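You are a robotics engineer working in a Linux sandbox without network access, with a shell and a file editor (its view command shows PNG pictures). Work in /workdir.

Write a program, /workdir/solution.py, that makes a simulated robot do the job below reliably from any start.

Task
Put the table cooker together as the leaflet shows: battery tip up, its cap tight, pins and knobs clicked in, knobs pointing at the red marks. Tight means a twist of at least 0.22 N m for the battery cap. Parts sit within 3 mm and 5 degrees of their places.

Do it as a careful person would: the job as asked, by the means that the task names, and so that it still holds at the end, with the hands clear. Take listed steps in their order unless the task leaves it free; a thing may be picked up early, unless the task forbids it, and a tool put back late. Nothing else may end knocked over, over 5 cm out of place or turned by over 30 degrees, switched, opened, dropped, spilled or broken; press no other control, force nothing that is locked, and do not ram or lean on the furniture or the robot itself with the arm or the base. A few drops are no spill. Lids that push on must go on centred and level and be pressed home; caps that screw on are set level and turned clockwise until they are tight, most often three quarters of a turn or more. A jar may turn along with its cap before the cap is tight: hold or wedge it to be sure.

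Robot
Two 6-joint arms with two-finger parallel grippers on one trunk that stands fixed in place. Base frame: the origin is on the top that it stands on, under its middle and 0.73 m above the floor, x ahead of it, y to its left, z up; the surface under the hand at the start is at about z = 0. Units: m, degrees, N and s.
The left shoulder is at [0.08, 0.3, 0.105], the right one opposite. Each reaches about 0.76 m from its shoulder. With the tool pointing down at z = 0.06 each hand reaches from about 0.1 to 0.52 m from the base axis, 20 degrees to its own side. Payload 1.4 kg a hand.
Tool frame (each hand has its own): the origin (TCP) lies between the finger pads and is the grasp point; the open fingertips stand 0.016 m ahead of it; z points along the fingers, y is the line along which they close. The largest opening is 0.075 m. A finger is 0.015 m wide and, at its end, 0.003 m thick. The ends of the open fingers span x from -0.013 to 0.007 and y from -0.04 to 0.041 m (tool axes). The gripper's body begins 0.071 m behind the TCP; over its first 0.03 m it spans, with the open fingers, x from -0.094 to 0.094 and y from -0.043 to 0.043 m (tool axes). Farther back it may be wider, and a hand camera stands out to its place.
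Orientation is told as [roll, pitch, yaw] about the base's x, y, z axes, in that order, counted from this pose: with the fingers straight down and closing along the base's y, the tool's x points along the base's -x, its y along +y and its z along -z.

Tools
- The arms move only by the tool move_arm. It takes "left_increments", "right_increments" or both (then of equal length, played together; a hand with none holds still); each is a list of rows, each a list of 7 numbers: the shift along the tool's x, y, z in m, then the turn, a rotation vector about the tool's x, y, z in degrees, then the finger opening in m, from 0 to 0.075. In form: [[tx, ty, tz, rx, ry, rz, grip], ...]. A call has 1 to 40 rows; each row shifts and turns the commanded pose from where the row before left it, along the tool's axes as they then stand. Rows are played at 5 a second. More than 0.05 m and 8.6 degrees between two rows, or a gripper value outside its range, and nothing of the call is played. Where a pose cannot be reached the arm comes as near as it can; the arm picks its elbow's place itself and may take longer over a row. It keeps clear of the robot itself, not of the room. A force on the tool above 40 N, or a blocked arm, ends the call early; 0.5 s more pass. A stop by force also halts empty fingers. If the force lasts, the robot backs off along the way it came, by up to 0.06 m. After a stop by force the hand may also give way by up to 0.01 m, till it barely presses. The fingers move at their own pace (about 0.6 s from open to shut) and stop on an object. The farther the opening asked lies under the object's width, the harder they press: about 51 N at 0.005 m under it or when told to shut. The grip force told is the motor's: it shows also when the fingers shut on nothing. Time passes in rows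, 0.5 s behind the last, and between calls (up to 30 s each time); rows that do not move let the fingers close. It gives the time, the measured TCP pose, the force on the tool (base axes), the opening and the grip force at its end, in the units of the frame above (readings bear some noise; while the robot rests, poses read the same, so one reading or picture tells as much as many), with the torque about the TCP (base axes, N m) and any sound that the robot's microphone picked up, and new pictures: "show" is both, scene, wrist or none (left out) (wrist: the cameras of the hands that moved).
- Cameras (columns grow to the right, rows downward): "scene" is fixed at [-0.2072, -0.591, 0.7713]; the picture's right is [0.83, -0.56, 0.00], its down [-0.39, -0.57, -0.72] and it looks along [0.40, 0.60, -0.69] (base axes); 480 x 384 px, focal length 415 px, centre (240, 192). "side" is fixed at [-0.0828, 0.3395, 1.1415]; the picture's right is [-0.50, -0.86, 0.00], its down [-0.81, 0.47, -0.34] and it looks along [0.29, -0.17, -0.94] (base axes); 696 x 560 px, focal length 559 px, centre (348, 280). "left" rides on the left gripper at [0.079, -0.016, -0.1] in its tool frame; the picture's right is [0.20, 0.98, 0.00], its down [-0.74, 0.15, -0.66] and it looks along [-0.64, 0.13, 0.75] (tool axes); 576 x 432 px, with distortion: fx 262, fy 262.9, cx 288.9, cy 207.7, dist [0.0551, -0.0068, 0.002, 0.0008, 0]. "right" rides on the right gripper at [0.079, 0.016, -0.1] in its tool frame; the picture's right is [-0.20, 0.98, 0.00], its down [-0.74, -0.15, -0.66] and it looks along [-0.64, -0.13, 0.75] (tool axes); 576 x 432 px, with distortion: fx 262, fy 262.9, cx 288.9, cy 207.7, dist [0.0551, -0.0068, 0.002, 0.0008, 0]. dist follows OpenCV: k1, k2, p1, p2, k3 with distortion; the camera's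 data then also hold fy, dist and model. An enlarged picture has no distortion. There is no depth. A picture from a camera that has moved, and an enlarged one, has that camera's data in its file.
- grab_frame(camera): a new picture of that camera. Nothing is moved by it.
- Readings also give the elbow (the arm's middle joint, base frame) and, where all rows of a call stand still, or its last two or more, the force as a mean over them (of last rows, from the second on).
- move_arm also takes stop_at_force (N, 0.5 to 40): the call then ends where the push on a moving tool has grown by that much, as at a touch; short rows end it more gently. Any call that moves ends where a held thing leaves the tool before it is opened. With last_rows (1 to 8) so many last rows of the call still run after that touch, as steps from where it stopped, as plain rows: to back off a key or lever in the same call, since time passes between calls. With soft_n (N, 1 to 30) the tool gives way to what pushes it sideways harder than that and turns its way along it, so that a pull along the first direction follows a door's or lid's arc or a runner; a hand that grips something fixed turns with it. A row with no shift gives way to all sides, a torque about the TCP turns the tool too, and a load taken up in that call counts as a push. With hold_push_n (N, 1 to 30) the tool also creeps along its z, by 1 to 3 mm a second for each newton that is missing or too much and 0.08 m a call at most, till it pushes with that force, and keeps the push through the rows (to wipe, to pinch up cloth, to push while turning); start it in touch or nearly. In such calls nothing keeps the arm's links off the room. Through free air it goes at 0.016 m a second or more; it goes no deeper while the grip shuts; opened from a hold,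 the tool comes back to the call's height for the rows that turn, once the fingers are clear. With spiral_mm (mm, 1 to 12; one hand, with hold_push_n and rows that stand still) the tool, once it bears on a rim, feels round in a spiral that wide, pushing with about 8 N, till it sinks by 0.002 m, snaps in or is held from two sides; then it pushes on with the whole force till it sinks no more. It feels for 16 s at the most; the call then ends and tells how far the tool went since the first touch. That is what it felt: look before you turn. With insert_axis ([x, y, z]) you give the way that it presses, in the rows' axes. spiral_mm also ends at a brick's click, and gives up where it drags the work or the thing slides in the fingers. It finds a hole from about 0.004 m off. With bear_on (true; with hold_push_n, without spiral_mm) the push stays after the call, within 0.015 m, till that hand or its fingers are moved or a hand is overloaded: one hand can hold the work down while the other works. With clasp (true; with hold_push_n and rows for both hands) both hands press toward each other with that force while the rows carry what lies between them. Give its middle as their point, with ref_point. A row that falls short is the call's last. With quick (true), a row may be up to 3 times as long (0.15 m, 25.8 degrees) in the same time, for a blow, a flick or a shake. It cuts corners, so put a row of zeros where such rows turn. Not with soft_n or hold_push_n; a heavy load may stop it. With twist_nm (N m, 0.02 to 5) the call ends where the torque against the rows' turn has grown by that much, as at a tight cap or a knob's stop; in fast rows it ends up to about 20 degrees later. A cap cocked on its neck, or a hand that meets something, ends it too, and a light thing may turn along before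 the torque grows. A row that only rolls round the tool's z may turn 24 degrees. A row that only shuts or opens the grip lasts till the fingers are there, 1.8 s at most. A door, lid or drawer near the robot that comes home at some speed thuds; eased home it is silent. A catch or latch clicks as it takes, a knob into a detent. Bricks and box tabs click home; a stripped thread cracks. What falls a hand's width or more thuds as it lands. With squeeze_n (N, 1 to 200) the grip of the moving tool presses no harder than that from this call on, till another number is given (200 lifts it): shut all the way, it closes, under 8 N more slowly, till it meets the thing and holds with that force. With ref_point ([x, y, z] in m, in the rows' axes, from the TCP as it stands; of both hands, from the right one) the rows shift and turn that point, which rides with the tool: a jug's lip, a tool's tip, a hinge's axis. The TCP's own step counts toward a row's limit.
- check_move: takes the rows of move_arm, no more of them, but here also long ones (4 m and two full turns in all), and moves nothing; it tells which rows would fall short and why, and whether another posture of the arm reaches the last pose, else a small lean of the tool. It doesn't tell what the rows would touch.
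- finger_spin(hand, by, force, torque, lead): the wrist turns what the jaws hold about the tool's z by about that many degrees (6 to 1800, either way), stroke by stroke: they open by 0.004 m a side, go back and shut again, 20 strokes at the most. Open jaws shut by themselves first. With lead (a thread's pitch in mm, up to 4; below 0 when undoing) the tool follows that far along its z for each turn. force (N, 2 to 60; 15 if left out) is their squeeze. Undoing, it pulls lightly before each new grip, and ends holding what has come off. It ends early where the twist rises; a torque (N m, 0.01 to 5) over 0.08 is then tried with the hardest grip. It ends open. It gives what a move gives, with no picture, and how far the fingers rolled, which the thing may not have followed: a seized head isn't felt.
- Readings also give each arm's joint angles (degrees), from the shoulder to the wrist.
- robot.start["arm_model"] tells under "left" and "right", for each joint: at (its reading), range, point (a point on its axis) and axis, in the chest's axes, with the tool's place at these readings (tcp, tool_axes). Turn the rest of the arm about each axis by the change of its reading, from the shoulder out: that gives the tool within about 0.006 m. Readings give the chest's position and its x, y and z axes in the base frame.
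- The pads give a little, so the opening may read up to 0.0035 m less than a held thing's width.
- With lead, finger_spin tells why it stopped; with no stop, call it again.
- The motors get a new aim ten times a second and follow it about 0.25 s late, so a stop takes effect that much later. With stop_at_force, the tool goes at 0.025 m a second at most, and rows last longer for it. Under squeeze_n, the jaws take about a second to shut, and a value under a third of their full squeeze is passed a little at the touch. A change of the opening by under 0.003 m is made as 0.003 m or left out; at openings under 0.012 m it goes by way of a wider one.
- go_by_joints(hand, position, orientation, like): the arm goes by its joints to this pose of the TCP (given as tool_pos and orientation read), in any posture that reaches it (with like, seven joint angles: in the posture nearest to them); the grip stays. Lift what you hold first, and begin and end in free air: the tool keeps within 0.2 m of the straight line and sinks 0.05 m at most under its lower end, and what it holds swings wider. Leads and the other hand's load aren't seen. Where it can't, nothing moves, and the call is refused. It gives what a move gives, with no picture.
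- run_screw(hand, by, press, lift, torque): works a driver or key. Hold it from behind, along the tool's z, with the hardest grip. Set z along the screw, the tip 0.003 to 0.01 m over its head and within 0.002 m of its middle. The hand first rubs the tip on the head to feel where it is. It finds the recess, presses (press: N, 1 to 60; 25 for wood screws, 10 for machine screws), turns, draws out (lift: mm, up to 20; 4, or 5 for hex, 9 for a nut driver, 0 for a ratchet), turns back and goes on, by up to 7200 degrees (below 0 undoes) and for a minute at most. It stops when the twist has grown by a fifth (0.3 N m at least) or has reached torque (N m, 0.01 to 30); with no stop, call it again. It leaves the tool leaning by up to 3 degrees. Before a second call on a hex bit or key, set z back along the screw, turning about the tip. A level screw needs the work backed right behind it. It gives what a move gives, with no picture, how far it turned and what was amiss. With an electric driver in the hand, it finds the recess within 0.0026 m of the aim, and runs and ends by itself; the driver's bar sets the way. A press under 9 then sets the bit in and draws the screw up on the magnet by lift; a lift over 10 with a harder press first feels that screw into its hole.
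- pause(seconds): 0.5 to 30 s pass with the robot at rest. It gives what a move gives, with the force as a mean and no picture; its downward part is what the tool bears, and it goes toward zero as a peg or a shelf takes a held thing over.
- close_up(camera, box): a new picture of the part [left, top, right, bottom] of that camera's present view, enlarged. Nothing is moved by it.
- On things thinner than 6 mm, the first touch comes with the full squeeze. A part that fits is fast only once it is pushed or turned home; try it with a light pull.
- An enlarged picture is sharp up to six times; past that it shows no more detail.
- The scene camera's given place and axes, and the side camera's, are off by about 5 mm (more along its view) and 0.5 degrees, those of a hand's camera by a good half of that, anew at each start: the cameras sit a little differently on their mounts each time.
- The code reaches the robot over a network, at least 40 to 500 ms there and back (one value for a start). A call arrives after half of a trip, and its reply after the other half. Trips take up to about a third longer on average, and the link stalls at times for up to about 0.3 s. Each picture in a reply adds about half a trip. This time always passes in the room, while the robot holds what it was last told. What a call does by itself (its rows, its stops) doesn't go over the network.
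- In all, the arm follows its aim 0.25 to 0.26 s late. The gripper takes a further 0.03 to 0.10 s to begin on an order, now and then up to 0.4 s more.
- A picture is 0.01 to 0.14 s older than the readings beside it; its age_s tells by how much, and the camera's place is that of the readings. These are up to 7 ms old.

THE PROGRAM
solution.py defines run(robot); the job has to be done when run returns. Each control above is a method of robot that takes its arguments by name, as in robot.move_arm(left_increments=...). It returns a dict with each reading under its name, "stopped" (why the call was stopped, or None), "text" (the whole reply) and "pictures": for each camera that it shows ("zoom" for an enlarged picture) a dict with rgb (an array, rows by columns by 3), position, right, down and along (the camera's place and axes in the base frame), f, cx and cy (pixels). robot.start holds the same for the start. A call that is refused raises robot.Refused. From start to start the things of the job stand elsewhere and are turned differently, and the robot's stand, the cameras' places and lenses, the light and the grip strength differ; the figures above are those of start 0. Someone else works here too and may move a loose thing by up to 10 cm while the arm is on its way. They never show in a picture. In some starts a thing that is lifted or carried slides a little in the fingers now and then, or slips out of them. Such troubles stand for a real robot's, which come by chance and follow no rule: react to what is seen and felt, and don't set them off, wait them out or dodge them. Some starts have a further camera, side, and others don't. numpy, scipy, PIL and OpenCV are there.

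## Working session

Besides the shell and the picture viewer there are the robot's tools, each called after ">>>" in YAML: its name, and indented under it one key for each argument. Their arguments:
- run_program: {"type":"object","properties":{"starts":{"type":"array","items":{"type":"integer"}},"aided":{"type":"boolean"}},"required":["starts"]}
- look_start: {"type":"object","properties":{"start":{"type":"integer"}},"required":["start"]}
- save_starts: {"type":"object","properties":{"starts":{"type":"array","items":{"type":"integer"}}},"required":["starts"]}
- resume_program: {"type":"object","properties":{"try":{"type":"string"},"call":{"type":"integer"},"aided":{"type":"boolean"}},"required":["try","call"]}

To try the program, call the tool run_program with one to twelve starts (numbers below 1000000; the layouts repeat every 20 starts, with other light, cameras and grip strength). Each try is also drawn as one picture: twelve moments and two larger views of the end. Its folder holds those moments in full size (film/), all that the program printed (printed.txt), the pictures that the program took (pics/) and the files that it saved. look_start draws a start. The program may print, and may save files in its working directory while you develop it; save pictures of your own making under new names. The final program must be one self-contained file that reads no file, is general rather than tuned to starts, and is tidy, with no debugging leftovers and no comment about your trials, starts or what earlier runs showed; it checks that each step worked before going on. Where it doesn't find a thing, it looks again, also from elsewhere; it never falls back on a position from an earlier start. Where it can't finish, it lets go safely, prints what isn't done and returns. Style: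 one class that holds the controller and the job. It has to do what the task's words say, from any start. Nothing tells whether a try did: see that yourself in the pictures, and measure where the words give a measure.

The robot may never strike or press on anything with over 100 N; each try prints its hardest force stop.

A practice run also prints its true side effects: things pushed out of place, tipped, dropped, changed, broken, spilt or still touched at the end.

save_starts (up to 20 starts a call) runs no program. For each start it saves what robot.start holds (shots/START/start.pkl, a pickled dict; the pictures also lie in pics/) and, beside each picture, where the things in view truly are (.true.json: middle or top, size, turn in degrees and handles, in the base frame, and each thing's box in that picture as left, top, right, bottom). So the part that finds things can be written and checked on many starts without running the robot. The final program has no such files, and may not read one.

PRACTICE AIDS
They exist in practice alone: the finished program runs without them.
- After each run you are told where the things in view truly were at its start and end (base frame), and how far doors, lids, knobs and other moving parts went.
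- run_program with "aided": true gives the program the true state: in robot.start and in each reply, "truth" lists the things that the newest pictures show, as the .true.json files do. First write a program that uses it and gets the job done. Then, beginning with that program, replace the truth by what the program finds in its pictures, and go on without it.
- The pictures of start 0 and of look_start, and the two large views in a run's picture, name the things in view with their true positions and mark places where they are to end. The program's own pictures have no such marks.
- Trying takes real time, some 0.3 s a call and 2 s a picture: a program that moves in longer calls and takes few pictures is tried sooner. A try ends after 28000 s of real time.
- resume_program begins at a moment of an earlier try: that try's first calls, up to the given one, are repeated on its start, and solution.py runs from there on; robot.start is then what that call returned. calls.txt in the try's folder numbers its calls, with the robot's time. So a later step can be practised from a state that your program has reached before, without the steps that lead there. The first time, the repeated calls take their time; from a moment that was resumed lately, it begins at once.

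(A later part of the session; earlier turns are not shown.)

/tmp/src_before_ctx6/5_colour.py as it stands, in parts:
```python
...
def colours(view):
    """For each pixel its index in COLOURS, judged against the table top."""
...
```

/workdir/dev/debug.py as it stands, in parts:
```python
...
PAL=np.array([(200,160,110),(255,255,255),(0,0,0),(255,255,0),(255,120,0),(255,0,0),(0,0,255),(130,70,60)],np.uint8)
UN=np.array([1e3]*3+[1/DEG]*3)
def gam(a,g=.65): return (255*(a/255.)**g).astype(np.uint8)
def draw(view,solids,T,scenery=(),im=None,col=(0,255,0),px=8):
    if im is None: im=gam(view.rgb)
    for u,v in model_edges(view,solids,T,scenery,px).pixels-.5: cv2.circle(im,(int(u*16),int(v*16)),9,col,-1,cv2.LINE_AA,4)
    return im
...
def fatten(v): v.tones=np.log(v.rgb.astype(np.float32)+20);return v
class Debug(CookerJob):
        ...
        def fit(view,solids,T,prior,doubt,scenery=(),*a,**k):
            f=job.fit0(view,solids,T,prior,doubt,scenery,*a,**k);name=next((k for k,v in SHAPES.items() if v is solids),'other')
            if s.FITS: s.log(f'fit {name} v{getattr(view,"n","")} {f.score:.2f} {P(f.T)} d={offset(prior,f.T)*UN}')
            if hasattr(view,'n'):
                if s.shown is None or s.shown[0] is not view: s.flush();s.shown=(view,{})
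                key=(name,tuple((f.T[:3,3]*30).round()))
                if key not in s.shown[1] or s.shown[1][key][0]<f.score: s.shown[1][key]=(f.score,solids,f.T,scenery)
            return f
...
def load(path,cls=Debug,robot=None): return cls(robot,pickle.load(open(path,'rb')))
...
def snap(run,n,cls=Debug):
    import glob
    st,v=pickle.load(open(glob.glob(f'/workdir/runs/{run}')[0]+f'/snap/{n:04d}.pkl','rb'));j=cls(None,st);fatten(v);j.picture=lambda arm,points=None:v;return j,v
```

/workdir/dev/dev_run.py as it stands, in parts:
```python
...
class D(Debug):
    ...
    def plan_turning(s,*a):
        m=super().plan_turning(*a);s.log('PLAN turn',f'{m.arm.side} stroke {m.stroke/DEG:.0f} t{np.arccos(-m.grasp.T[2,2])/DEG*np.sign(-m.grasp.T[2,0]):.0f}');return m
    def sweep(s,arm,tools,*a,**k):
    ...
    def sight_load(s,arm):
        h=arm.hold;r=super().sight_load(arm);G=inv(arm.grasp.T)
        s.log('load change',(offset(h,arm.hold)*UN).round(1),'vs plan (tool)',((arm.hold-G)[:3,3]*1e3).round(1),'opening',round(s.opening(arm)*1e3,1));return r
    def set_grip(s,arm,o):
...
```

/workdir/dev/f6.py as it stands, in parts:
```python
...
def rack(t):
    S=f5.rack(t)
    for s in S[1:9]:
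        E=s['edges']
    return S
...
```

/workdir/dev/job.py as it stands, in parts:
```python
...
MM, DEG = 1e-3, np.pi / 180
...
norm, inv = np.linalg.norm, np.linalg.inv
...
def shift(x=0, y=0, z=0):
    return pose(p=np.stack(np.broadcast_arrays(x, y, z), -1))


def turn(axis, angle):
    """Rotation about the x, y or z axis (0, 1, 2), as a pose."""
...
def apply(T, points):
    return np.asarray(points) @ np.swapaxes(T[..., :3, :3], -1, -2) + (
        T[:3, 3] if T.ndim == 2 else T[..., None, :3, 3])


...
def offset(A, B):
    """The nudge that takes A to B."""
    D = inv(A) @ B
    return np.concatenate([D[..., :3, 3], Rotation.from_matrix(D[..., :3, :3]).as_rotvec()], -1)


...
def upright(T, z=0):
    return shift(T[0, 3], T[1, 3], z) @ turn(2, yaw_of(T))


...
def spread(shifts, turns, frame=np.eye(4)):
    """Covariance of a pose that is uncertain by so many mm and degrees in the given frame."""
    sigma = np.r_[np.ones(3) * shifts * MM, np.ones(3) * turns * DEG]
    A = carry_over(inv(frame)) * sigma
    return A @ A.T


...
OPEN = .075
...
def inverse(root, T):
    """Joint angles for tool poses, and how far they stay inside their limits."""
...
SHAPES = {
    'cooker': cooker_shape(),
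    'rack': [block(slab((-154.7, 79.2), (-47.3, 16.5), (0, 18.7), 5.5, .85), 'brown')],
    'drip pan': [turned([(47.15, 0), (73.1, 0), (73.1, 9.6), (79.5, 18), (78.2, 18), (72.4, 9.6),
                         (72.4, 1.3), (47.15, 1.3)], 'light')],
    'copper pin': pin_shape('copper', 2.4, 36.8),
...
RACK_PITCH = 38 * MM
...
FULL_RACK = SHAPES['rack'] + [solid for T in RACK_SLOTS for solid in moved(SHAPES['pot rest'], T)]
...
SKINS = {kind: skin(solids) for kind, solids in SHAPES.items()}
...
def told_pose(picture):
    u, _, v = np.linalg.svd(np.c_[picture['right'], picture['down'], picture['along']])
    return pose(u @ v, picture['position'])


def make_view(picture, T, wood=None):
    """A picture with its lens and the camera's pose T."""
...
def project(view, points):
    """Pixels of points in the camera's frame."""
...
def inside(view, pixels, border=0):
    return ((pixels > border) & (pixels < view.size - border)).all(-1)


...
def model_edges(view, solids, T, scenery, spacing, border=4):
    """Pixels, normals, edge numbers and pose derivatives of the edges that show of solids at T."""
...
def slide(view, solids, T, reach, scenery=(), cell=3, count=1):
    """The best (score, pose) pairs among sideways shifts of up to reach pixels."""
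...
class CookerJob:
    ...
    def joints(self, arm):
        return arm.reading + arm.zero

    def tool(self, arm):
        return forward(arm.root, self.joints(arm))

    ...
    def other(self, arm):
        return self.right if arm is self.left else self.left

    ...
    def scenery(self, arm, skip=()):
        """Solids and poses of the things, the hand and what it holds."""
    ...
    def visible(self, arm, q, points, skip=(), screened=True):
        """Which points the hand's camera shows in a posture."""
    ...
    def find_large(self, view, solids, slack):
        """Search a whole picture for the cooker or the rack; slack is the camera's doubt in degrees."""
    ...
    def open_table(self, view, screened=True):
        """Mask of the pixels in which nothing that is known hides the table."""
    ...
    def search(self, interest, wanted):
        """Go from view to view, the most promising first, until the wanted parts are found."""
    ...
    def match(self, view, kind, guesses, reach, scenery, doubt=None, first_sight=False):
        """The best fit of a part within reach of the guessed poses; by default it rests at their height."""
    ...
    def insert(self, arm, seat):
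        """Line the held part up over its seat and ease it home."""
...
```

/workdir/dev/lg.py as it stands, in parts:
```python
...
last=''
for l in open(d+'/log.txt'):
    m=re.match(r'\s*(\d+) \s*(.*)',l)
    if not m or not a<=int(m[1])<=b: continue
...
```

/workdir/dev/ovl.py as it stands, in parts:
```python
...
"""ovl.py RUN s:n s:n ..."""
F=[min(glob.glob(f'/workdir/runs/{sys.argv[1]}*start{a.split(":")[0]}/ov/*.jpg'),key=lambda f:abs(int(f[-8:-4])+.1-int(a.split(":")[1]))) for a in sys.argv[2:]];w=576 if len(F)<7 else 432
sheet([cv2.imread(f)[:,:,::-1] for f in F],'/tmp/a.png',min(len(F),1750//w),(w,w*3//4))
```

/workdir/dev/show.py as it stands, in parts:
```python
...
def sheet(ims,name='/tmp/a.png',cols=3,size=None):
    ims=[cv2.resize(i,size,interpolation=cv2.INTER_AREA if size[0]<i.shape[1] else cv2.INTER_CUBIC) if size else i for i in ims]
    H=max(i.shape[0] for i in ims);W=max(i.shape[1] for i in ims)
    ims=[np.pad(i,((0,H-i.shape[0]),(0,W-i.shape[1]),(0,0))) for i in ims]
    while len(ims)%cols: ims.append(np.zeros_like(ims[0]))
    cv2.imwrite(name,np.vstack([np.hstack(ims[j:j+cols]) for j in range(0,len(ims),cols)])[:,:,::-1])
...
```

View /tmp/a.png

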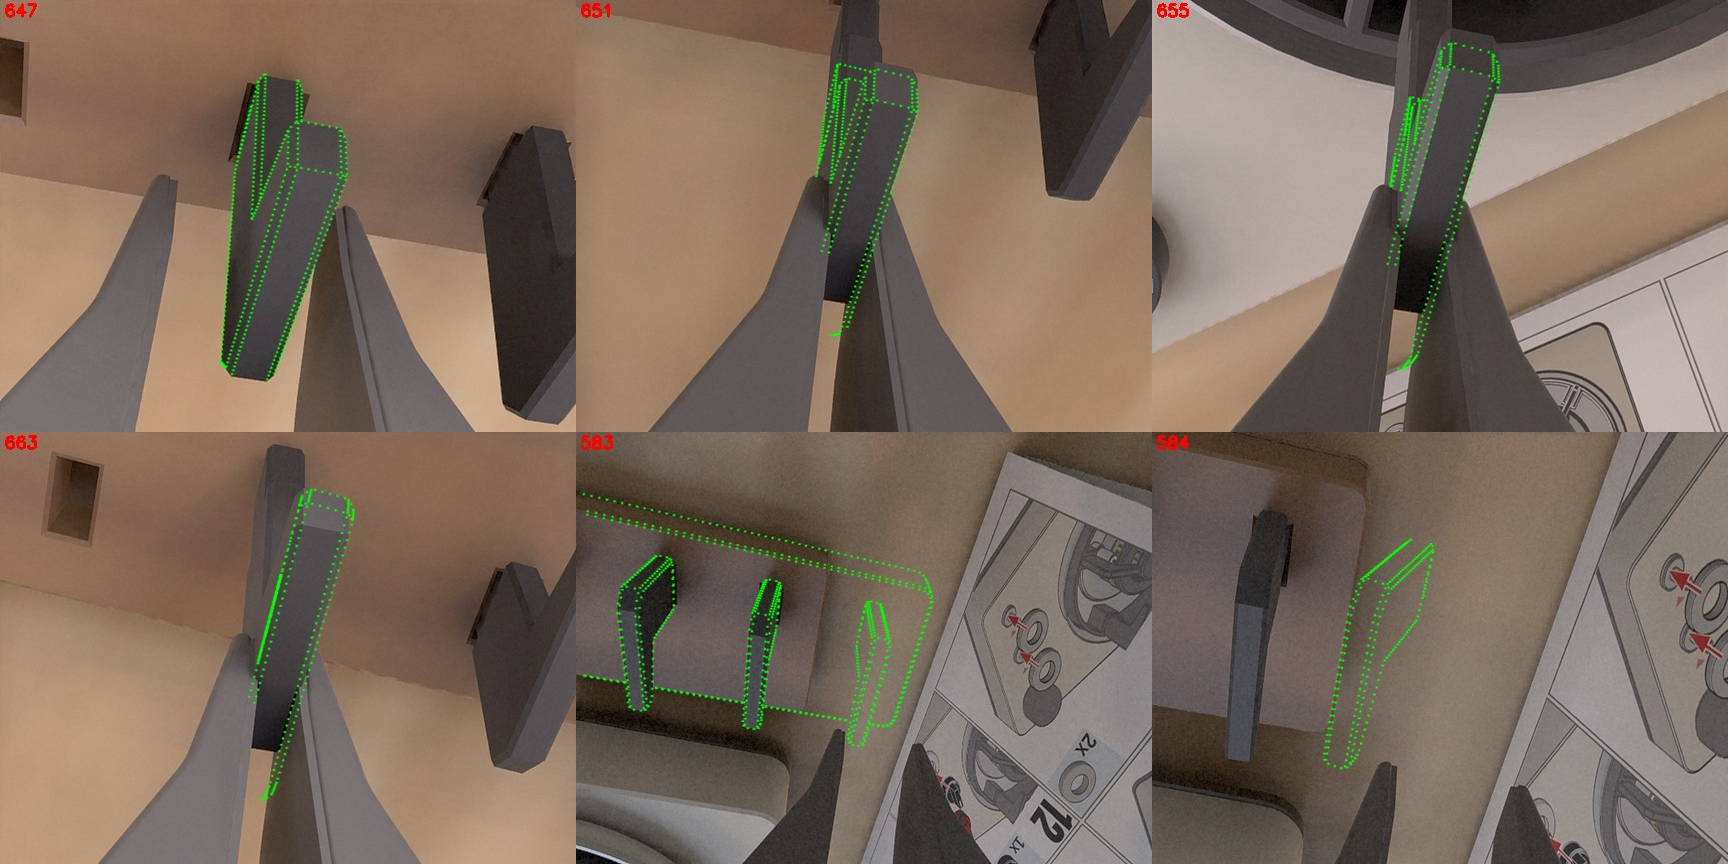

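```bash
cd /workdir/dev; cat shape.py | head -60; cat > restviews.py <<'EOF'
import sys,os,glob;sys.path.insert(0,'/workdir/dev');os.chdir('/tmp')
from debug import *
out=[]
for f in sorted(glob.glob('/workdir/runs/021*/snap/*.pkl')):
    if os.path.getsize(f)<1000: continue
    st,v=pickle.load(open(f,'rb'));held=[a.part for a in st['arms']]
    for i in range(9,13):
        p=st['parts'][i]
        if p.T is None or any(p is h for h in held): continue
        px=project(v,apply(inv(v.T)@p.T,SKINS['pot rest'][:,:3]))
        if not inside(v,px,8).all(): continue
        eye=apply(inv(p.T),v.T[:3,3])-[.01,0,.03];d=norm(eye)
        out.append((abs(eye[1])/d,v.f[0]/d/1e3,f,i,p.done,eye/d))
pickle.dump(out,open('/tmp/rv.pkl','wb'))
for o in sorted(out,key=lambda o:-o[0]*o[1])[:25]: print(f'{o[0]:.2f} {o[1]:.1f}',o[2][18:],o[3:])
EOF
python restviews.py
```

```text
from geo import *
from scipy.spatial import cKDTree
def shape_fit(make,th,views,free,widths=(4,3,2,1.5,1.2,1,1),sig=1.,verbose=True,px=4):
    """views: dict(pic,T,sigma,prior,others)"""
    th=dict(th);th0=dict(th)
    for w in widths:
        cache={}
        A=np.eye(len(free))/sig**2;b=-np.array([th[k]-th0[k] for k in free])/sig**2;sc=[]
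        for v in views:
            key=v.get("key")
            if key not in cache: cache[key]=[make(t) if key is None else make(t,key) for t in [th]+[{**th,k:th[k]+1e-4} for k in free]]
            S,*Sp=cache[key]
            f=fit(v["pic"],S,v['T'],v['sigma'],v.get('others',()),widths=(w,),prior=v.get('prior'),px=px)
            if f is None: continue
            T0=v['T'];v['T']=f['T'];v['fit']=f;sc.append(f['score'])
            eye=inv(T0)[:3,3];step=px*max(np.linalg.norm(eye-S[0].get('at',0)),.05)/v['pic']['f']
            G=[]
            for Sk in Sp:
                Q=outline(Sk,eye,step)[0];dist,j=cKDTree(Q).query(f['P']);dP=(Q[j]-f['P'])/1e-4;dP[dist>2e-6]=0
                G.append((f['J'][:,:3]*dP).sum(1))
            G=np.array(G).T;c=f['c']/(2*w*w);J=f['J']
            Hpp=(J.T*c)@J+np.diag(1/np.asarray(v['sigma'])**2);Hps=(J.T*c)@G
            A+=(G.T*c)@G-Hps.T@np.linalg.solve(Hpp,Hps);b+=(G.T*c)@f['res']
        d=np.linalg.solve(A,b)*1.3
        for k,x in zip(free,d): th[k]+=x
        if verbose: print(w,'score',np.round(np.mean(sc),3),np.round(np.min(sc),3),'step',np.abs(d).max().round(3))
    sd=np.sqrt(np.diag(np.linalg.inv(A)))
    print(', '.join(f'{k}={th[k]:.2f}' for k in th));print('sd',dict(zip(free,sd.round(2).tolist())))
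    return th
def tube(r0,r1,z0,z1,co=0,ci=0,cb=0,cbi=0):
    """profile: outer chamfer top co, inner top ci, outer bottom cb, inner bottom cbi"""
    P=[(r0,z0+cbi),(r0+cbi,z0)] if cbi else [(r0,z0)]
    P+=[(r1-cb,z0),(r1,z0+cb)] if cb else [(r1,z0)]
    P+=[(r1,z1-co),(r1-co,z1)] if co else [(r1,z1)]
    P+=[(r0+ci,z1),(r0,z1-ci)] if ci else [(r0,z1)]
    return P
def rrect(x0,x1,y0,y1,r,z,n=5):
    return [(x+r*np.cos(a),y+r*np.sin(a),z) for k,(x,y) in enumerate(((x1-r,y1-r),(x0+r,y1-r),(x0+r,y0+r),(x1-r,y0+r))) for a in np.linspace(k,k+1,n)*np.pi/2]
0.75 3.8 start88/snap/0940.pkl (11, True, array([ 0.33, -0.75,  0.57]))
0.63 4.3 start85/snap/0533.pkl (12, False, array([ 0.68, -0.63,  0.36]))
0.71 3.7 start88/snap/0936.pkl (11, True, array([ 0.32, -0.71,  0.63]))
0.71 3.7 start88/snap/0932.pkl (11, True, array([ 0.32, -0.71,  0.63]))
0.62 3.7 start88/snap/0902.pkl (10, True, array([ 0.34, -0.62,  0.71]))
0.83 2.0 start88/snap/0926.pkl (9, True, array([0.14, 0.83, 0.54]))
0.79 2.0 start88/snap/0941.pkl (9, True, array([0.14, 0.79, 0.59]))
0.77 2.1 start88/snap/0758.pkl (9, True, array([0.14, 0.77, 0.62]))
0.76 2.1 start88/snap/0950.pkl (9, True, array([0.14, 0.76, 0.64]))
0.74 2.1 start88/snap/0937.pkl (9, True, array([0.14, 0.74, 0.65]))
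0.76 2.0 start88/snap/0768.pkl (9, True, array([0.14, 0.76, 0.63]))
0.66 2.3 start88/snap/0903.pkl (12, False, array([0.12, 0.66, 0.74]))
0.70 2.2 start88/snap/0841.pkl (11, False, array([0.15, 0.7 , 0.7 ]))
0.72 2.1 start88/snap/0922.pkl (9, True, array([0.14, 0.72, 0.67]))
0.70 2.2 start88/snap/0907.pkl (12, False, array([0.15, 0.7 , 0.7 ]))
0.65 2.3 start88/snap/0849.pkl (11, False, array([0.13, 0.65, 0.75]))
0.65 2.3 start88/snap/0917.pkl (12, False, array([0.13, 0.65, 0.75]))
0.64 2.3 start88/snap/0836.pkl (11, False, array([0.13, 0.64, 0.76]))
0.71 2.1 start88/snap/0754.pkl (9, True, array([0.16, 0.71, 0.68]))
0.75 2.0 start88/snap/0941.pkl (11, True, array([ 0.33, -0.75,  0.57]))
0.78 1.9 start88/snap/0926.pkl (11, True, array([ 0.36, -0.78,  0.51]))
0.72 2.0 start88/snap/0950.pkl (11, True, array([ 0.31, -0.72,  0.61]))
0.71 2.0 start88/snap/0937.pkl (11, True, array([ 0.32, -0.71,  0.63]))
0.69 2.0 start88/snap/0922.pkl (11, True, array([ 0.31, -0.69,  0.65]))
0.62 2.2 start88/snap/0903.pkl (10, True, array([ 0.34, -0.62,  0.71]))
```

```bash
cd /workdir/dev; cat > /tmp/rv2.py <<'EOF'
import sys,os,glob;sys.path.insert(0,'/workdir/dev');os.chdir('/tmp')
from debug import *
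from show import sheet
I=[]
for s,n,i in((88,940,11),(85,533,12),(88,902,10)):
    st,v=pickle.load(open(f'/workdir/runs/021_start{s}/snap/{n:04d}.pkl','rb'));fatten(v);T=st['parts'][i].T;S=SHAPES['pot rest']
    f=max((fit(v,S,U,T,spread(6,3),(),(7,5,3,2,1.3,1)) for _,U in slide(v,S,T,50,count=3)),key=lambda f:f.score);print(f.score,offset(T,f.T)*UN)
    px=project(v,apply(inv(v.T)@f.T,SKINS['pot rest'][:,:3]));c=(px.min(0)+px.max(0))/2;h=np.ptp(px,axis=0).max()/2+12;k=570/(2*h)
    M=np.array([[k,0,285-k*(c[0]-.5)],[0,k,285-k*(c[1]-.5)]]);im=cv2.warpAffine(gam(v.rgb,.5),M,(570,570),flags=cv2.INTER_CUBIC)
    for u,w in (model_edges(v,S,f.T,(),5).pixels-c)*k+285: cv2.circle(im,(int(u*16),int(w*16)),14,(0,255,0),-1,cv2.LINE_AA,4)
    I.append(im)
sheet(I,'/tmp/a.png',3,(570,570))
EOF
python /tmp/rv2.py
```

```text
0.3912483050708394 [ 6.17 -6.39  5.89  4.13  1.81 -1.38]
0.2853901696878527 [ 4.99 11.6   5.11  0.89 -3.91 -1.5 ]
0.3774029951783455 [5.41 1.39 4.28 2.97 1.12 1.83]
```

View /tmp/a.png

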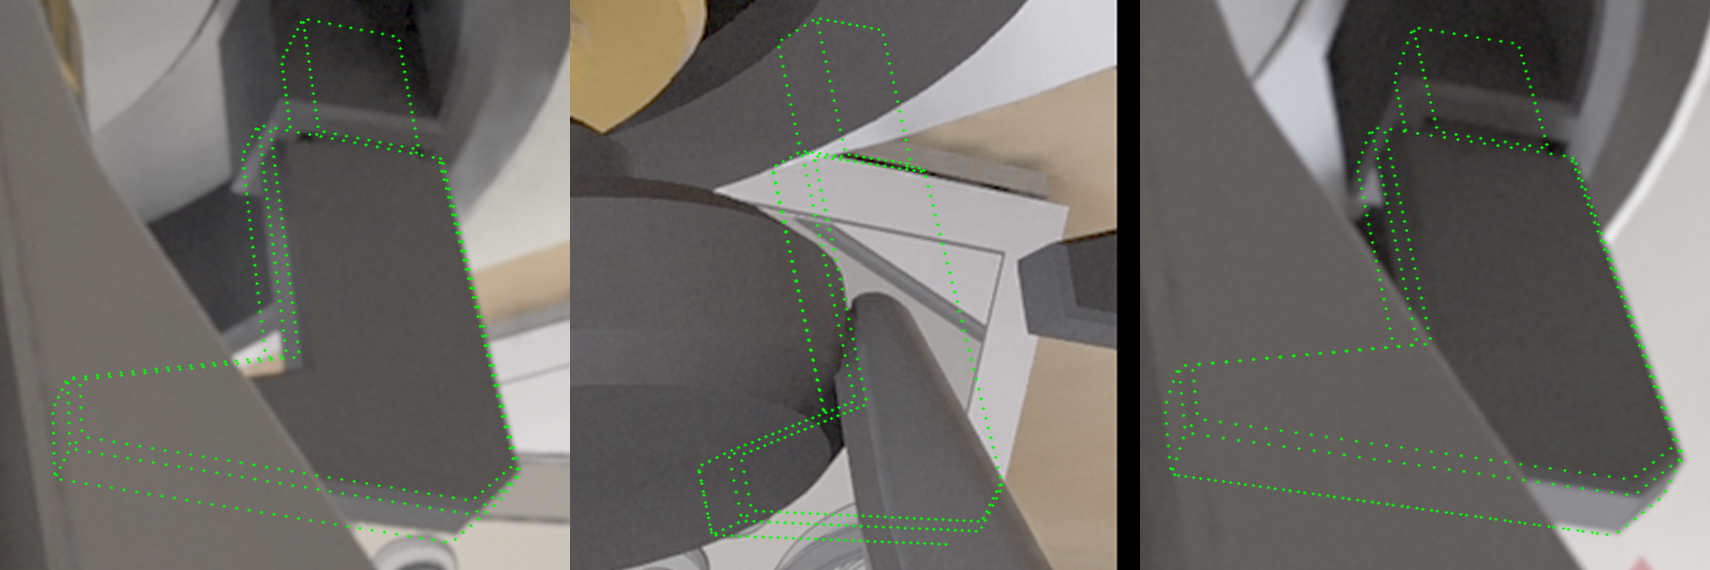

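```bash
cd /workdir/dev; cat > ins.py <<'EOF'
import sys,glob,re
"""ins.py RUNGLOB kind: the lowers of each insertion attempt"""
for d in sorted(glob.glob(f'/workdir/runs/{sys.argv[1]}*')):
    kind=None;row='';rows=0
    for l in open(d+'/log.txt'):
        m=re.match(r'\s*(\d+) \s*(.*)',l)
        if not m: continue
        t=re.sub(r' +',' ',m[2]).replace('[ ','[')
        if t.startswith('PLAN') and not t.startswith(('PLAN he','PLAN turn')): kind=re.sub(r' (left|right|0\.0).*','',t[5:]);tilt=re.search(r' t-?\d+',t)[0]
        if kind is None or not re.search(sys.argv[2],kind): continue
        if t.startswith('load change'): load=re.search(r'vs plan \(tool\) (\[.*\])',t)[1]
        if t.startswith('> feed'): row=f"{d[-2:]} {m[1]} {kind[:6]}{tilt} {'rack ' if float(re.search(r'[[][-0-9.]+ [-0-9.]+ ([-0-9.]+)',t)[1])<10 else ''}{load}"
        if row and t.startswith('lower'):
            v=re.search(r'\[(\S+) (\S+) (\S+)',t);row+=f' | {v[1]} {v[2]} {v[3]}'
        if row and t.startswith('> feel'): row+=' FEEL'
        if row and t.startswith('< feed'):
            rows+=1
            if rows<=int(sys.argv[3] if len(sys.argv)>3 else 9): print(row)
            row=''
EOF
python ins.py 021 rest
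```

```text
76 582 pot re t20 [3.4 -0. 0.2] | 1. -0.2 13.8 | 2.3 -0.7 4.2 | 2. -0.7 -1.3
76 614 pot re t0 [-0.6 -0. -0.7] | -0.5 0.9 13.2 | -0.6 1.2 5.4 | -0.3 1.2 0.8
76 647 pot re t10 [2.2 0.2 -0. ] | -0.5 0.1 12.9 | 0.1 0.6 5.3 | -0.1 0.4 -1.1
76 680 pot re t20 [0.2 0.2 0.5] | -0. -0.4 12.8 | 1.6 0.1 4.3 | 1.2 -0.7 -0.5
76 713 pot re t0 [1.5 0.1 -0.6] | 0.2 -0.1 12.9 | -1.7 -1.3 5.4 | -0.8 -0.6 0.
79 591 pot re t0 [1.3 0.3 1.3] | -0.1 -0.8 13.4 | 0.4 0.1 7.6 | 0.1 -0.7 -0.3
79 626 pot re t10 [0.7 0.1 -0. ] | -1.4 1. 13.7 | -1.6 1.2 6.1 | -1.8 0.8 -1.
79 659 pot re t20 [2.7 0.1 -0.1] | -0.1 0.9 14.9 | -0.3 0.6 14.7 FEEL | 1.7 0.2 14.5
79 672 pot re t20 [2.1 0.2 -1.9] | -0.9 0.8 16.6 | -0.7 0.6 16.3 FEEL | 0.1 0.1 16.5
79 683 pot re t20 [1.9 0.2 -1. ] | -1. 1. 15.9 | 0.1 1.6 15.7 FEEL | 0.2 0.2 15.8
79 703 pot re t20 rack [1.4 0.2 1.1] | -1.5 -0.5 17. | -1.2 -0.6 16.7 FEEL | 0.1 -1.7 16.6
79 717 pot re t20 rack [2.5 -0.1 2.2] | -0.7 0.3 15.6 | -0.5 0.1 15.3 FEEL | 2. 0.6 -0.2
79 753 pot re t10 [1.6 0.1 1.2] | 0. 0. 15.3 | -0.1 -0.2 15.1 FEEL | -0.7 -0. 15.2
79 765 pot re t10 [2. 0.1 0.4] | -0.3 0.5 15.9 | -0.5 0.1 15.7 FEEL | 1. -2. 15.4
81 629 pot re t0 [-1.1 -0.1 -3.1] | -0.6 1.2 12.6 | -0.2 2.2 7.5 | -0.7 1.5 2.6 | -0.8 1.4 2.5
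81 667 pot re t10 rack [-15.2 6.3 5.5] | 0.9 1.3 19.5 | 0.7 1.2 19.1 FEEL | 1.7 2.5 19.3
81 681 pot re t10 rack [-14.7 6.3 5.8] | 1.4 0.9 19.3 | 1.1 0.5 19.1 FEEL | 0.6 0.9 19.4
81 695 pot re t10 rack [-16.7 6.4 6.6] | 1.2 0.9 19.4 | 0.6 0.4 19.1 FEEL | 0.6 1.1 19.
81 715 pot re t10 rack [-24.1 5.8 3.4] | 0.2 1.6 17.5 | -0.3 1.1 17.1 FEEL | 0.3 0.8 17.1
81 728 pot re t10 rack [-29.1 4.3 -1.2] | 2. 0.7 17.2 | 1.3 0.4 16.7 FEEL | 0.3 0.2 16.7
81 739 pot re t10 rack [-30.8 3.7 -2. ] | 2.2 -0.2 17.6 | 1.1 -0.5 17. FEEL | 1.9 -0.8 17.
81 758 pot re t10 rack [-30.8 4.3 -1.9] | -0.1 0.1 13.6 | 0.5 0.6 12.5 | 0.8 0.2 12.6 FEEL | 1.4 0.8 12.4
81 770 pot re t10 rack [-29.4 4.4 -4.2] | 1.8 0.1 16.1 | 1. 0.2 15. | 1.2 0.2 15.1 FEEL | 1.2 1.1 15.
88 715 pot re t0 [-0.8 -0.1 -2.3] | -1. -0.1 17.1 | -0. 0.1 16.6 FEEL | 0.2 0.6 16.8
88 727 pot re t0 [-1.1 0. -1.8] | 0. -1.8 13.7 | 0.7 -1.4 7.4 | 0.6 -1.9 -0.1
88 761 pot re t10 [2.1 -0.4 -1.6] | -0.4 -1. 13.7 | -1.5 -0.8 7.3 | -0.7 -1. 1.1
88 795 pot re t0 rack [0.7 0.1 -0.3] | -0.2 -1.9 16.8 | -0.3 -2.1 16.3 FEEL | -0.2 -2.9 16.5
88 808 pot re t0 rack [0.5 0.1 0.2] | -0.4 1. 13.5 | 0.7 0.3 6.1 | 0.6 0.6 -0.1
88 842 pot re t0 [1.3 0.1 -1. ] | 0.7 2. 12.3 | 2.2 0.9 4.4 | 1.1 1.3 -1.1
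88 874 pot re t20 [-0.9 0.4 0.3] | -1.2 0.3 15.8 | -0.8 0.1 15.3 FEEL | -1.1 -1.7 -0.4
88 910 pot re t0 [0.6 0.1 -0.4] | 0.7 0.5 14. | 0.7 0.1 6.4 | 0.8 0.8 -1.3
88 943 pot re t10 [1.3 -0.2 0.8] | 0.3 -0.7 13.5 | -0.7 -1.2 7.3 | -0.3 -1.1 -0.2/workdir/dev/ins.py:12: FutureWarning: Possible nested set at position 1
  if t.startswith('> feed'): row=f"{d[-2:]} {m[1]} {kind[:6]}{tilt} {'rack ' if float(re.search(r'[[][-0-9.]+ [-0-9.]+ ([-0-9.]+)',t)[1])<10 else ''}{load}"
```

```bash
cd /workdir/dev; python - <<'EOF'
import glob,re
import numpy as np
for d in sorted(glob.glob('/workdir/runs/01[6-9]*')+glob.glob('/workdir/runs/021*')):
    try: L=open(d+'/log.txt').read().split('\n')
    except: continue
    kind='';c=0;prev=''
    for l in L:
        m=re.match(r'\s*(\d+) \s*(.*)',l)
        if not m: continue
        t=re.sub(r' +',' ',m[2]).replace('[ ','[')
        if t.startswith('match'): kind=t[6:]
        if t.startswith('load change'):
            v=np.array(re.search(r'\[(.*?)\]',t)[1].split(),float)
            if (np.linalg.norm(v[:3])>4 or np.linalg.norm(v[3:])>6) and c<3: c+=1;print(d[-11:],m[1],kind,t[12:],'first' if prev.startswith('grip') else '')
        if 'left the tool' in t and t.startswith('STOPPED'): print(d[-11:],m[1],'LEFT',kind[:14],t[8:28],'prev:',prev[:40])
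        if 'thud' in t and t.startswith('EXTRA'): print(d[-11:],m[1],'thud',kind[:14])
        if not t.startswith('match'): prev=t
EOF
```

```text
016_start41 229 copper pin v229 merit 0.72 score 0.73 [2.8 -0.05 0.92 -0.06 -6.16 0.03] vs plan (tool) [-3.38 0.08 -6.51] opening 9.5 
016_start41 560 thud ring cover v54
016_start41 708 pot rest v708 merit 0.50 score 0.63 [-4.04 -1.09 1.24 -0.97 3.26 0.32] vs plan (tool) [4.05 -1.38 -2.69] opening 5.4 
016_start41 741 pot rest v741 merit 0.53 score 0.64 [-4.48 -1.31 -0.32 -1.49 4.71 0.7 ] vs plan (tool) [5. -1.59 -2.89] opening 5.4 
016_start47 607 pot rest v607 merit 0.70 score 0.72 [-11.46 0.68 5.59 -0.17 11.77 -1.82] vs plan (tool) [-2.39 0.08 -1.98] opening 5.4 
016_start47 1161 pot rest v1161 merit 0.60 score 0.63 [4.29 -3.1 -2.3 -0.51 -1.92 0.61] vs plan (tool) [-2.17 0.3 -0.93] opening 5.4 first
017_start52 149 cap v149 merit 0.57 score 0.61 [-2.91 0.01 2.99 -0.75 1.72 0.04] vs plan (tool) [0.36 0.04 -0.42] opening 44.8 
017_start54 371 black knob v371 merit 0.72 score 0.75 [-2.24 -5.36 6.03 -0.13 0.02 -0.09] vs plan (tool) [1.8 0.82 -1.98] opening 30.2 
018_start56 163 LEFT battery v160 m stopped in row 9 (le prev: grip 0.0 32.1 53.1
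018_start56 258 battery v258 merit 0.68 score 0.71 [4.08 1.4 2.04 1.59 -4.5 -0.03] vs plan (tool) [-4.13 2.07 -3.62] opening 32.1 
018_start56 268 battery v268 merit 0.64 score 0.70 [6.12 -0.27 -2.02 -0.44 -5.74 -0.09] vs plan (tool) [-10.34 1.87 -5.38] opening 32.1 
018_start56 321 battery v321 merit 0.61 score 0.74 [-6.49 -1.86 -1.78 -1.99 6.59 0.26] vs plan (tool) [-4.65 -0.64 -1.62] opening 32.1 
018_start59 396 LEFT cap v393 merit stopped in row 5 (le prev: > recover 
019_start62 386 LEFT battery v381 m stopped in row 6 (le prev: grip 0.0 29.9 50.5
019_start63 416 cap v416 merit 0.76 score 0.81 [0.3 0.4 -4.2 1.5 -0.9 -0. ] vs plan (tool) [0.5 0.4 3.6] opening 44.5 
019_start63 448 cap v448 merit 0.75 score 0.80 [0.3 0.6 -5.8 2.6 -0.9 -0.1] vs plan (tool) [0. 0.5 6. ] opening 44.9 
019_start66 400 cap v400 merit 0.52 score 0.57 [-0.5 1.4 -12.2 4.5 -4.7 -0.1] vs plan (tool) [2.4 1.1 11. ] opening 43.5 
019_start66 403 LEFT cap v400 merit stopped in row 7 (le prev: PLAN held final=True c0.4 [375.5 216.5 6
021_start76 355 flame ring v355 merit 0.78 score 0.87 [1.3 0.1 -0.9 -0.2 -7.8 0. ] vs plan (tool) [-0.7 0.1 -1.5] opening 57.5 
021_start79 459 LEFT crown cover v4 stopped in row 8 (ri prev: grip 0.0 27.3 55.2
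021_start79 1035 pot rest v1035 merit 0.28 score 0.37 [-3.6 -1.5 -2.7 -2. 4.9 0.4] vs plan (tool) [3.9 -1.3 3.7] opening 5.6 
021_start80 142 drip pan v142 merit 0.62 score 0.77 [-4.2 -0.2 -0.1 0.1 -0.5 -0. ] vs plan (tool) [-3.6 0.1 0.2] opening 2.2 first
021_start81 651 pot rest v651 merit 0.47 score 0.54 [-6.1 -1.4 -4.3 -2.5 8.5 -1.5] vs plan (tool) [-5. 1.3 5.5] opening 5.3 first
021_start81 655 pot rest v655 merit 0.42 score 0.54 [-5.8 -2.7 -1. -3. 6.9 0.1] vs plan (tool) [-10.8 3.9 6.5] opening 5.3 
021_start81 713 pot rest v713 merit 0.55 score 0.71 [-4.5 -0. 3.7 -0.2 5.6 -0.2] vs plan (tool) [-24.1 5.8 3.4] opening 5.3 
021_start88 281 drip pan v281 merit 0.63 score 0.82 [3.4 -0.5 3.2 -2.3 -0.4 0. ] vs plan (tool) [-3.5 -1.9 -3.6] opening 2.4 first
021_start88 318 thud ring cover v31
```

```bash
cd /workdir/dev; cat > /tmp/slid.py <<'EOF'
import sys,os,glob;sys.path.insert(0,'/workdir/dev');os.chdir('/tmp')
from debug import *
from show import sheet
Debug.FITS=False
j,v=snap('021_start81',651);A=j.left.anchor.copy();I=[]
for n in(651,655,663):
    j,v=snap('021_start81',n);arm=j.left;tool=j.tool(arm);hand=j.scenery(arm,[arm.part])[-1:];S=SHAPES['pot rest'];pads=shift(z=.012);out=[];t=time.time()
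    for dz in range(0,22,3):
      for dx in(-6,-3,0,3,6):
        for b in range(-30,31,6):
            T=tool@pads@turn(1,b*DEG)@inv(pads)@shift(dx*MM,0,dz*MM)@A
            r=slide(v,S,T,8,hand)
            if r: out.append((r[0][0],dz,dx,b,T,r[0][1]))
    out.sort(key=lambda o:-o[0]);R=[]
    for o in out[:12]:
        f=job.fit0(v,S,o[5],o[4],spread((3,.3,3),(.5,5,.5),inv(o[4])@tool@pads),hand,(5,3,2,1.5,1.3));R.append((f.score,o[:4],f.T))
    R.sort(key=lambda r:-r[0]);print(n,time.time()-t)
    for r in R[:4]: print(round(r[0],2),r[1],offset(tool@pads,r[2]@inv(A)@pads)*UN)
    I.append(draw(v,S,R[0][2],hand))
sheet(I,'/tmp/a.png',3,(576,432))
EOF
python /tmp/slid.py
```

```text
651 3.5187299251556396
0.76 (np.float32(1.0275486), 12, 3, 0) [ 3.29  0.04  9.02 -0.61 -0.04  0.25]
0.76 (np.float32(1.0275108), 12, 0, 0) [ 3.27  0.04  9.08 -0.6  -0.03  0.24]
0.76 (np.float32(1.0002989), 18, 0, 0) [ 3.15  0.09  9.36 -0.57  0.01  0.21]
0.76 (np.float32(1.0462139), 15, 0, 0) [ 3.22  0.06  9.2  -0.58 -0.02  0.22]
655 3.422726631164551
0.83 (np.float32(0.9557067), 15, 3, -6) [ 3.38  0.05 11.89 -0.5  -3.    0.04]
0.83 (np.float32(0.95791155), 21, 0, 0) [ 3.67  0.05 12.18 -0.41 -2.2  -0.04]
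0.83 (np.float32(1.0012529), 18, 0, -6) [ 3.28  0.07 12.1  -0.48 -3.    0.05]
0.82 (np.float32(0.99130297), 15, 3, 0) [ 3.34  0.06 11.96 -0.5  -3.    0.06]
663 3.3574490547180176
0.74 (np.float32(0.9726353), 18, 0, -6) [ 2.91  0.19 12.9  -0.45 -2.96  0.04]
0.74 (np.float32(0.942386), 12, 3, -6) [ 3.44  0.03 11.52 -0.61 -3.15  0.08]
0.74 (np.float32(0.9630196), 15, 3, -6) [ 2.94  0.18 12.86 -0.46 -2.97  0.05]
0.74 (np.float32(0.92263544), 21, 0, -6) [ 2.81  0.21 13.05 -0.43 -3.03  0.04]
```

View /tmp/a.png

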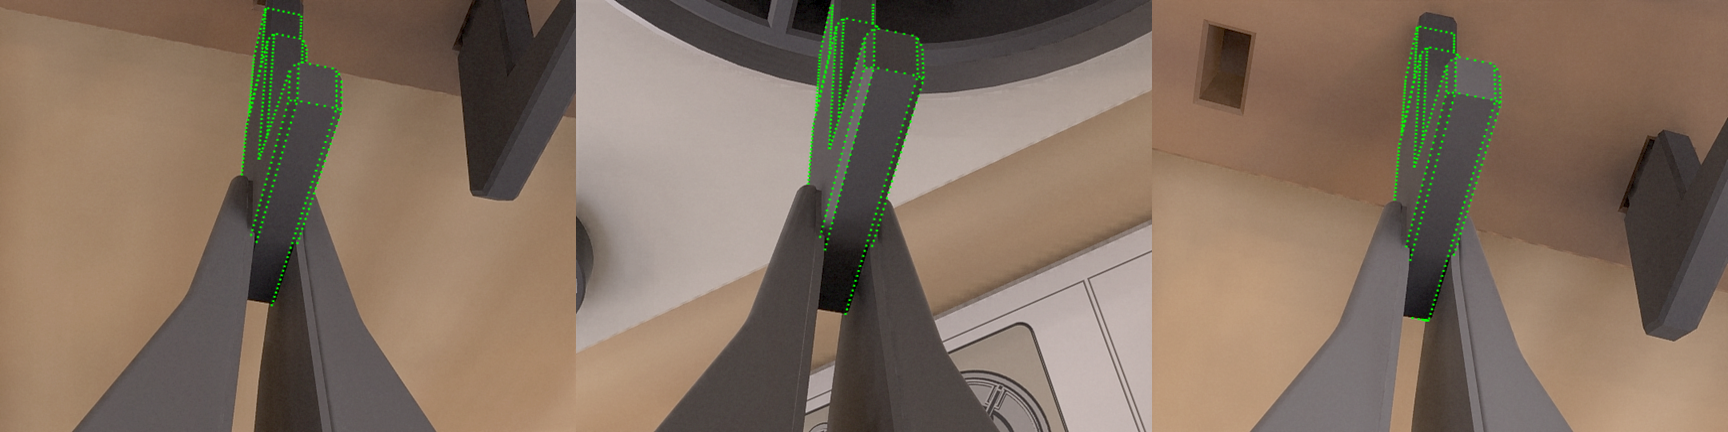

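```bash
cd /workdir/dev; python lg.py 021_start88 678 690 -v | cut -c1-170; grep "FOUND" ../runs/021_start88/log.txt | cut -c12-90 | paste - - ; grep FOUND ../runs/021_start85/log.txt | grep "rack\|rest"; ls ../runs/021_start85/ov | head -70 | tr '\n' ' '
```

```text
678 SEATED wind guard v678 score 0.84 [-0.9 1.3 -0.3 0.1 -0.7 0.8]
678 < check_seat True
678 > fit_part pot rest 
678 > search arr(200, 304) (pot rest) 
687 < search None
687 * pot rest left final=True c2.9 t0 [482.1 342.2 4.0 yaw -97.0 tilt 0.0] -> [294.7 113.5 64.0 yaw 47.6 tilt 0.0]
687 > approach 

cooker[336.0 158.7 0.0 yaw 2.6 tilt 0.0]	drip pan[195.5 -142.2 0.0 yaw -0.0 tilt 0.0]
copper pin[481.0 468.0 14.8 yaw 100.1 tilt 92.1]	white pin[381.1 488.5 5.5 yaw 107.9 tilt 90.0]
burner head[206.4 377.4 0.0 yaw -0.0 tilt 0.0]	flame ring[327.8 469.4 0.0 yaw 0.0 tilt 0.0]
crown[484.0 -297.1 0.0 yaw -0.0 tilt 0.0]	ring cover[461.7 461.3 0.0 yaw -0.0 tilt 0.0]
crown cover[542.8 -253.9 0.0 yaw 0.0 tilt 0.0]	wind guard[558.8 -130.4 0.0 yaw 56.0 tilt 0.0]
battery[466.0 -369.8 0.0 yaw 0.0 tilt 0.0]	cap[417.0 -185.0 0.0 yaw -0.0 tilt 0.0]
collar[370.9 -396.2 0.0 yaw -0.0 tilt 0.0]	collar[231.9 -325.3 0.0 yaw -0.0 tilt 0.0]
black knob[324.2 -315.4 0.0 yaw 112.6 tilt 0.0]	red knob[324.8 -255.7 0.0 yaw 0.2 tilt 0.0]
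 169 FOUND rack[433.7 342.6 0.0 yaw -0.2 tilt 0.0]
 169 FOUND pot rest[376.7 342.9 4.0 yaw -90.2 tilt 0.0]
 169 FOUND pot rest[414.7 342.7 4.0 yaw -90.2 tilt 0.0]
 169 FOUND pot rest[452.7 342.6 4.0 yaw -90.2 tilt 0.0]
 169 FOUND pot rest[490.7 342.4 4.0 yaw -90.2 tilt 0.0]
0008.jpg 0009.jpg 0013.jpg 0014.jpg 0019.jpg 0020.jpg 0024.jpg 0025.jpg 0030.jpg 0031.jpg 0035.jpg 0036.jpg 0042.jpg 0043.jpg 0047.jpg 0048.jpg 0052.jpg 0053.jpg 0057.jpg 0058.jpg 0062.jpg 0063.jpg 0067.jpg 0068.jpg 0072.jpg 0073.jpg 0074.jpg 0075.jpg 0076.jpg 0077.jpg 0078.jpg 0079.jpg 0080.jpg 0086.jpg 0087.jpg 0088.jpg 0089.jpg 0090.jpg 0091.jpg 0092.jpg 0093.jpg 0094.jpg 0099.jpg 0100.jpg 0101.jpg 0105.jpg 0106.jpg 0107.jpg 0108.jpg 0109.jpg 0114.jpg 0120.jpg 0121.jpg 0122.jpg 0123.jpg 0124.jpg 0128.jpg 0129.jpg 0130.jpg 0131.jpg 0135.jpg 0136.jpg 0137.jpg 0141.jpg 0142.jpg 0146.jpg 0147.jpg 0148.jpg 0149.jpg 0153.jpg 
```

```bash
cd /workdir/dev; sed -n 75,129p src/5_colour.py; cat > rack_t.py <<'EOF'
import sys,os,glob,json;sys.path.insert(0,'/workdir/dev');os.chdir('/tmp')
from debug import *
from show import sheet
Debug.FITS=False
def truth(s):
    out={}
    for f in glob.glob(f'/workdir/shots/{s%20}/pics/*.true.json'):
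        d=json.load(open(f))
        for t in (d if isinstance(d,list) else d.get('things',d)): out[(t['name'],tuple(t['centre']))]=t
    return list(out.values())
def views(R,j):
    for f in sorted(glob.glob(R+'/pics/*.png'),key=lambda f:int(os.path.basename(f).split('_')[0])):
        n,cam=os.path.basename(f)[:-4].split('_');n=int(n)
        if n>j.n: break
        if cam not in('left','right','zoom') or n==0: continue
        if cam!='zoom': arm=getattr(j,cam)
        p=json.load(open(f[:-4]+'.json'));p['rgb']=cv2.imread(f)[:,:,::-1].copy();o=j.other(arm);o.reading=o.park-o.zero
        arm.reading=inverse(arm.told_root,told_pose(p)@inv(arm.told_mount))[0];v=make_view(p,j.tool(arm)@arm.mount,arm.wood);v.arm=arm;v.reading=arm.reading;v.num=n;v.cam=cam;yield v
def true_rack(s):
    r=[t for t in truth(s) if t['name']=='pot rest'];c=np.mean([t['centre'] for t in r],0)
    return shift(*c[:2])@turn(2,(r[0]['yaw']+90)*DEG)@shift(y=.0104)
if __name__=='__main__':
  for R in sorted(glob.glob(f'/workdir/runs/{sys.argv[1]}')):
    s=int(R.split('start')[1]);j=load(R+'/ck_survey.pkl');TR=true_rack(s);j.rack.T=None;I=[]
    for p in j.parts: p.T=None
    for a in j.arms: j.reply[a.side+'_opening']=OPEN
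    rough=None
    for v in views(R,j):
        if v.num<70: continue
        if v.cam!='zoom':
            pts=apply(TR,SKINS['rack'][:,:3]+[0,0,.02]);vis=j.visible(v.arm,j.joints(v.arm),pts).mean();lab=(np.where(j.open_table(v),colours(v),0)==7).sum();rough=None
            if vis>.3:
                f=j.find_large(v,FULL_RACK,.5);print(s,v.num,f'vis {vis:.2f} brown {lab} rough {f.score:.2f}',(offset(TR,f.T)*UN).round() if f.score else '');rough=f if f.score>.3 else None
                I+=[draw(v,FULL_RACK,f.T) if f.score else gam(v.rgb),PAL[colours(v)]]
        elif rough:
            F=[job.fit0(v,FULL_RACK,T,upright(T),spread((9,9,2),(.7,.7,4)),j.scenery(v.arm),(7,5,3,2,1.3,1)) for T in rough.T@shift(np.arange(-1,2)*RACK_PITCH)]
            print('    close',[(round(f.score,2),round(offset(TR,f.T)[0]*1e3)) for f in F]);rough=None
    sheet(I[:12],f'/tmp/r{s}.png',4,(432,324))
EOF
python rack_t.py '021_start8[58]'
```

```text
    return found


def grid(xs, ys, step, z=0):
    x, y = np.meshgrid(np.arange(*xs, step), np.arange(*ys, step), indexing='ij')
    return np.stack([x, y, np.full_like(x, z)], -1)


def spot_large(view, solids, count=4):
    """Likely poses of a big flat-topped thing, from its top's outline and colour."""
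    step, top = 4 * MM, solids[0]
    pixels = project(view, apply(inv(view.T), cells := grid((-.1, .75), (-.3, .85), step, top.high[2])))
    shown = inside(view, pixels, 2).astype(np.float32)
    tones = cv2.GaussianBlur(sample(smoothed(view, .7), pixels), (0, 0), 1.2)
    gx, gy = cv2.Sobel(tones, -1, 0, 1) / 8, cv2.Sobel(tones, -1, 1, 0) / 8
    xx, yy, xy = (gx * gx).sum(2), (gy * gy).sum(2), (gx * gy).sum(2)
    fields = [shown * g / (xx + yy + .02 ** 2) for g in (xx - yy, 2 * xy)]
    fields.append(shown * (colour_at(view, pixels) == COLOURS.index(top.colour)))
    middle = (top.low + top.high) / 2 * [1, 1, 0]
    points, tangents, _ = outline(solids, middle + 9 * Z + MM * X, step / 2)
    fill = grid(*np.c_[top.low, top.high][:2], step).reshape(-1, 3)
    r, found = int(norm(top.high - middle) / step) + 3, []
    for R in turn(2, np.arange(-180, 180, 4) * DEG):
        a, b = apply(R, tangents)[:, :2].T
        scores = 0
        for field, where, value in zip(fields, (points, points, fill), (b * b - a * a, -2 * a * b, .5)):
            kernel = np.zeros((2 * r + 1,) * 2, np.float32)
            np.add.at(kernel, tuple((apply(R, where - middle)[:, :2] / step + r + .5).astype(int).T),
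                      value / len(where))
            scores = scores + cv2.filter2D(field, -1, kernel, borderType=cv2.BORDER_CONSTANT)
        best = np.unravel_index(scores.argmax(), scores.shape)
        found.append((scores[best], shift(*cells[best][:2]) @ R @ pose(p=-middle)))
    chosen = []
    for _, T in sorted(found, key=lambda f: -f[0]):
        if all(norm(offset(U, T) * [30, 30, 30, 0, 0, 4]) > 1 for U in chosen):
            chosen.append(T)
    return chosen[:count]


def ball_gap(balls, others):
    """Distance of each ball from the nearest of the others."""
    gap = box_distance((others[:, :3] - others[:, 3:]).min(0), (others[:, :3] + others[:, 3:]).max(0), balls[:, :3])
    near = gap < .08
    gap[near] = (norm(balls[near, None, :3] - others[:, :3], axis=2) - others[:, 3]).min(1)
    return gap - balls[:, 3]


def clear_of_balls(balls, points, eye):
    """Which points no ball hides from the eye."""
    rays, centres = points - eye, balls[:, :3] - eye
    length, along = (rays * rays).sum(1)[:, None], rays @ centres.T
    t = np.clip(along / length, 0, 1)
    return ((centres * centres).sum(1) - 2 * t * along + t * t * length > balls[:, 3] ** 2).all(1)


85 70 vis 0.58 brown 3882 rough 0.56 [ 3. 11. -6. -1. -0. -3.]
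    close [(np.float64(0.59), -37), (np.float64(0.72), 2), (np.float64(0.73), 40)]
85 76 vis 0.83 brown 2429 rough 0.38 [ 2. 19. -5. -0. -0.  5.]
    close [(np.float64(0.73), -36), (np.float64(0.79), 2), (np.float64(0.64), 41)]
85 82 vis 0.64 brown 644 rough 0.27 [ 8. 48. 10.  0. -0. -2.]
85 88 vis 0.34 brown 1558 rough 0.29 [-1. 37. 13.  1. -0.  1.]
85 104 vis 0.78 brown 9364 rough 0.74 [-0.  6. -2. -0.  0.  0.]
    close [(np.float64(0.6), -40), (np.float64(0.67), -1), (np.float64(0.69), 36)]
85 119 vis 0.46 brown 9446 rough 0.55 [ 0.  3. -1. -0. -0. -0.]
    close [(np.float64(0.69), -38), (np.float64(0.7), 0), (np.float64(0.72), 38)]
88 70 vis 0.90 brown 1248 rough 0.38 [-9. 17. 12.  0. -1.  5.]
    close [(np.float64(0.36), -36), (np.float64(0.35), -3), (np.float64(0.37), 40)]
88 76 vis 0.97 brown 2030 rough 0.57 [ 2.  0. -0.  0. -0. -0.]
    close [(np.float64(0.67), -38), (np.float64(0.79), 2), (np.float64(0.62), 40)]
88 83 vis 0.70 brown 2087 rough 0.54 [ 8.  7. -1. -0. -0. -0.]
    close [(np.float64(0.64), -32), (np.float64(0.77), 6), (np.float64(0.63), 44)]
88 116 vis 0.69 brown 11914 rough 0.50 [-0.  2. -2. -1.  0. -0.]
    close [(np.float64(0.52), -39), (np.float64(0.62), 0), (np.float64(0.47), 37)]
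88 127 vis 0.85 brown 6631 rough 0.55 [ 1.  4. -2.  0.  0. -1.]
    close [(np.float64(0.48), -37), (np.float64(0.61), 1), (np.float64(0.47), 38)]
88 138 vis 1.00 brown 3449 rough 0.68 [ 2.  4. -4. -0.  0. -0.]
    close [(np.float64(0.44), -39), (np.float64(0.59), 3), (np.float64(0.48), 38)]
88 168 vis 0.96 brown 14532 rough 0.65 [-1.  3. -2.  1.  0. -1.]
    close [(np.float64(0.46), -39), (np.float64(0.59), -1), (np.float64(0.48), 36)]
88 220 vis 0.78 brown 9199 rough 0.52 [-2.  3. -2. -0.  0.  0.]
    close [(np.float64(0.46), -39), (np.float64(0.6), -1), (np.float64(0.41), 35)]
88 226 vis 0.46 brown 4532 rough 0.15 [ -55.  -18.   31.    1.   -0. -171.]
88 257 vis 0.71 brown 15930 rough 0.59 [-2.  2. -2. -0.  1.  0.]
    close [(np.float64(0.44), -42), (np.float64(0.61), -2), (np.float64(0.57), 35)]
```

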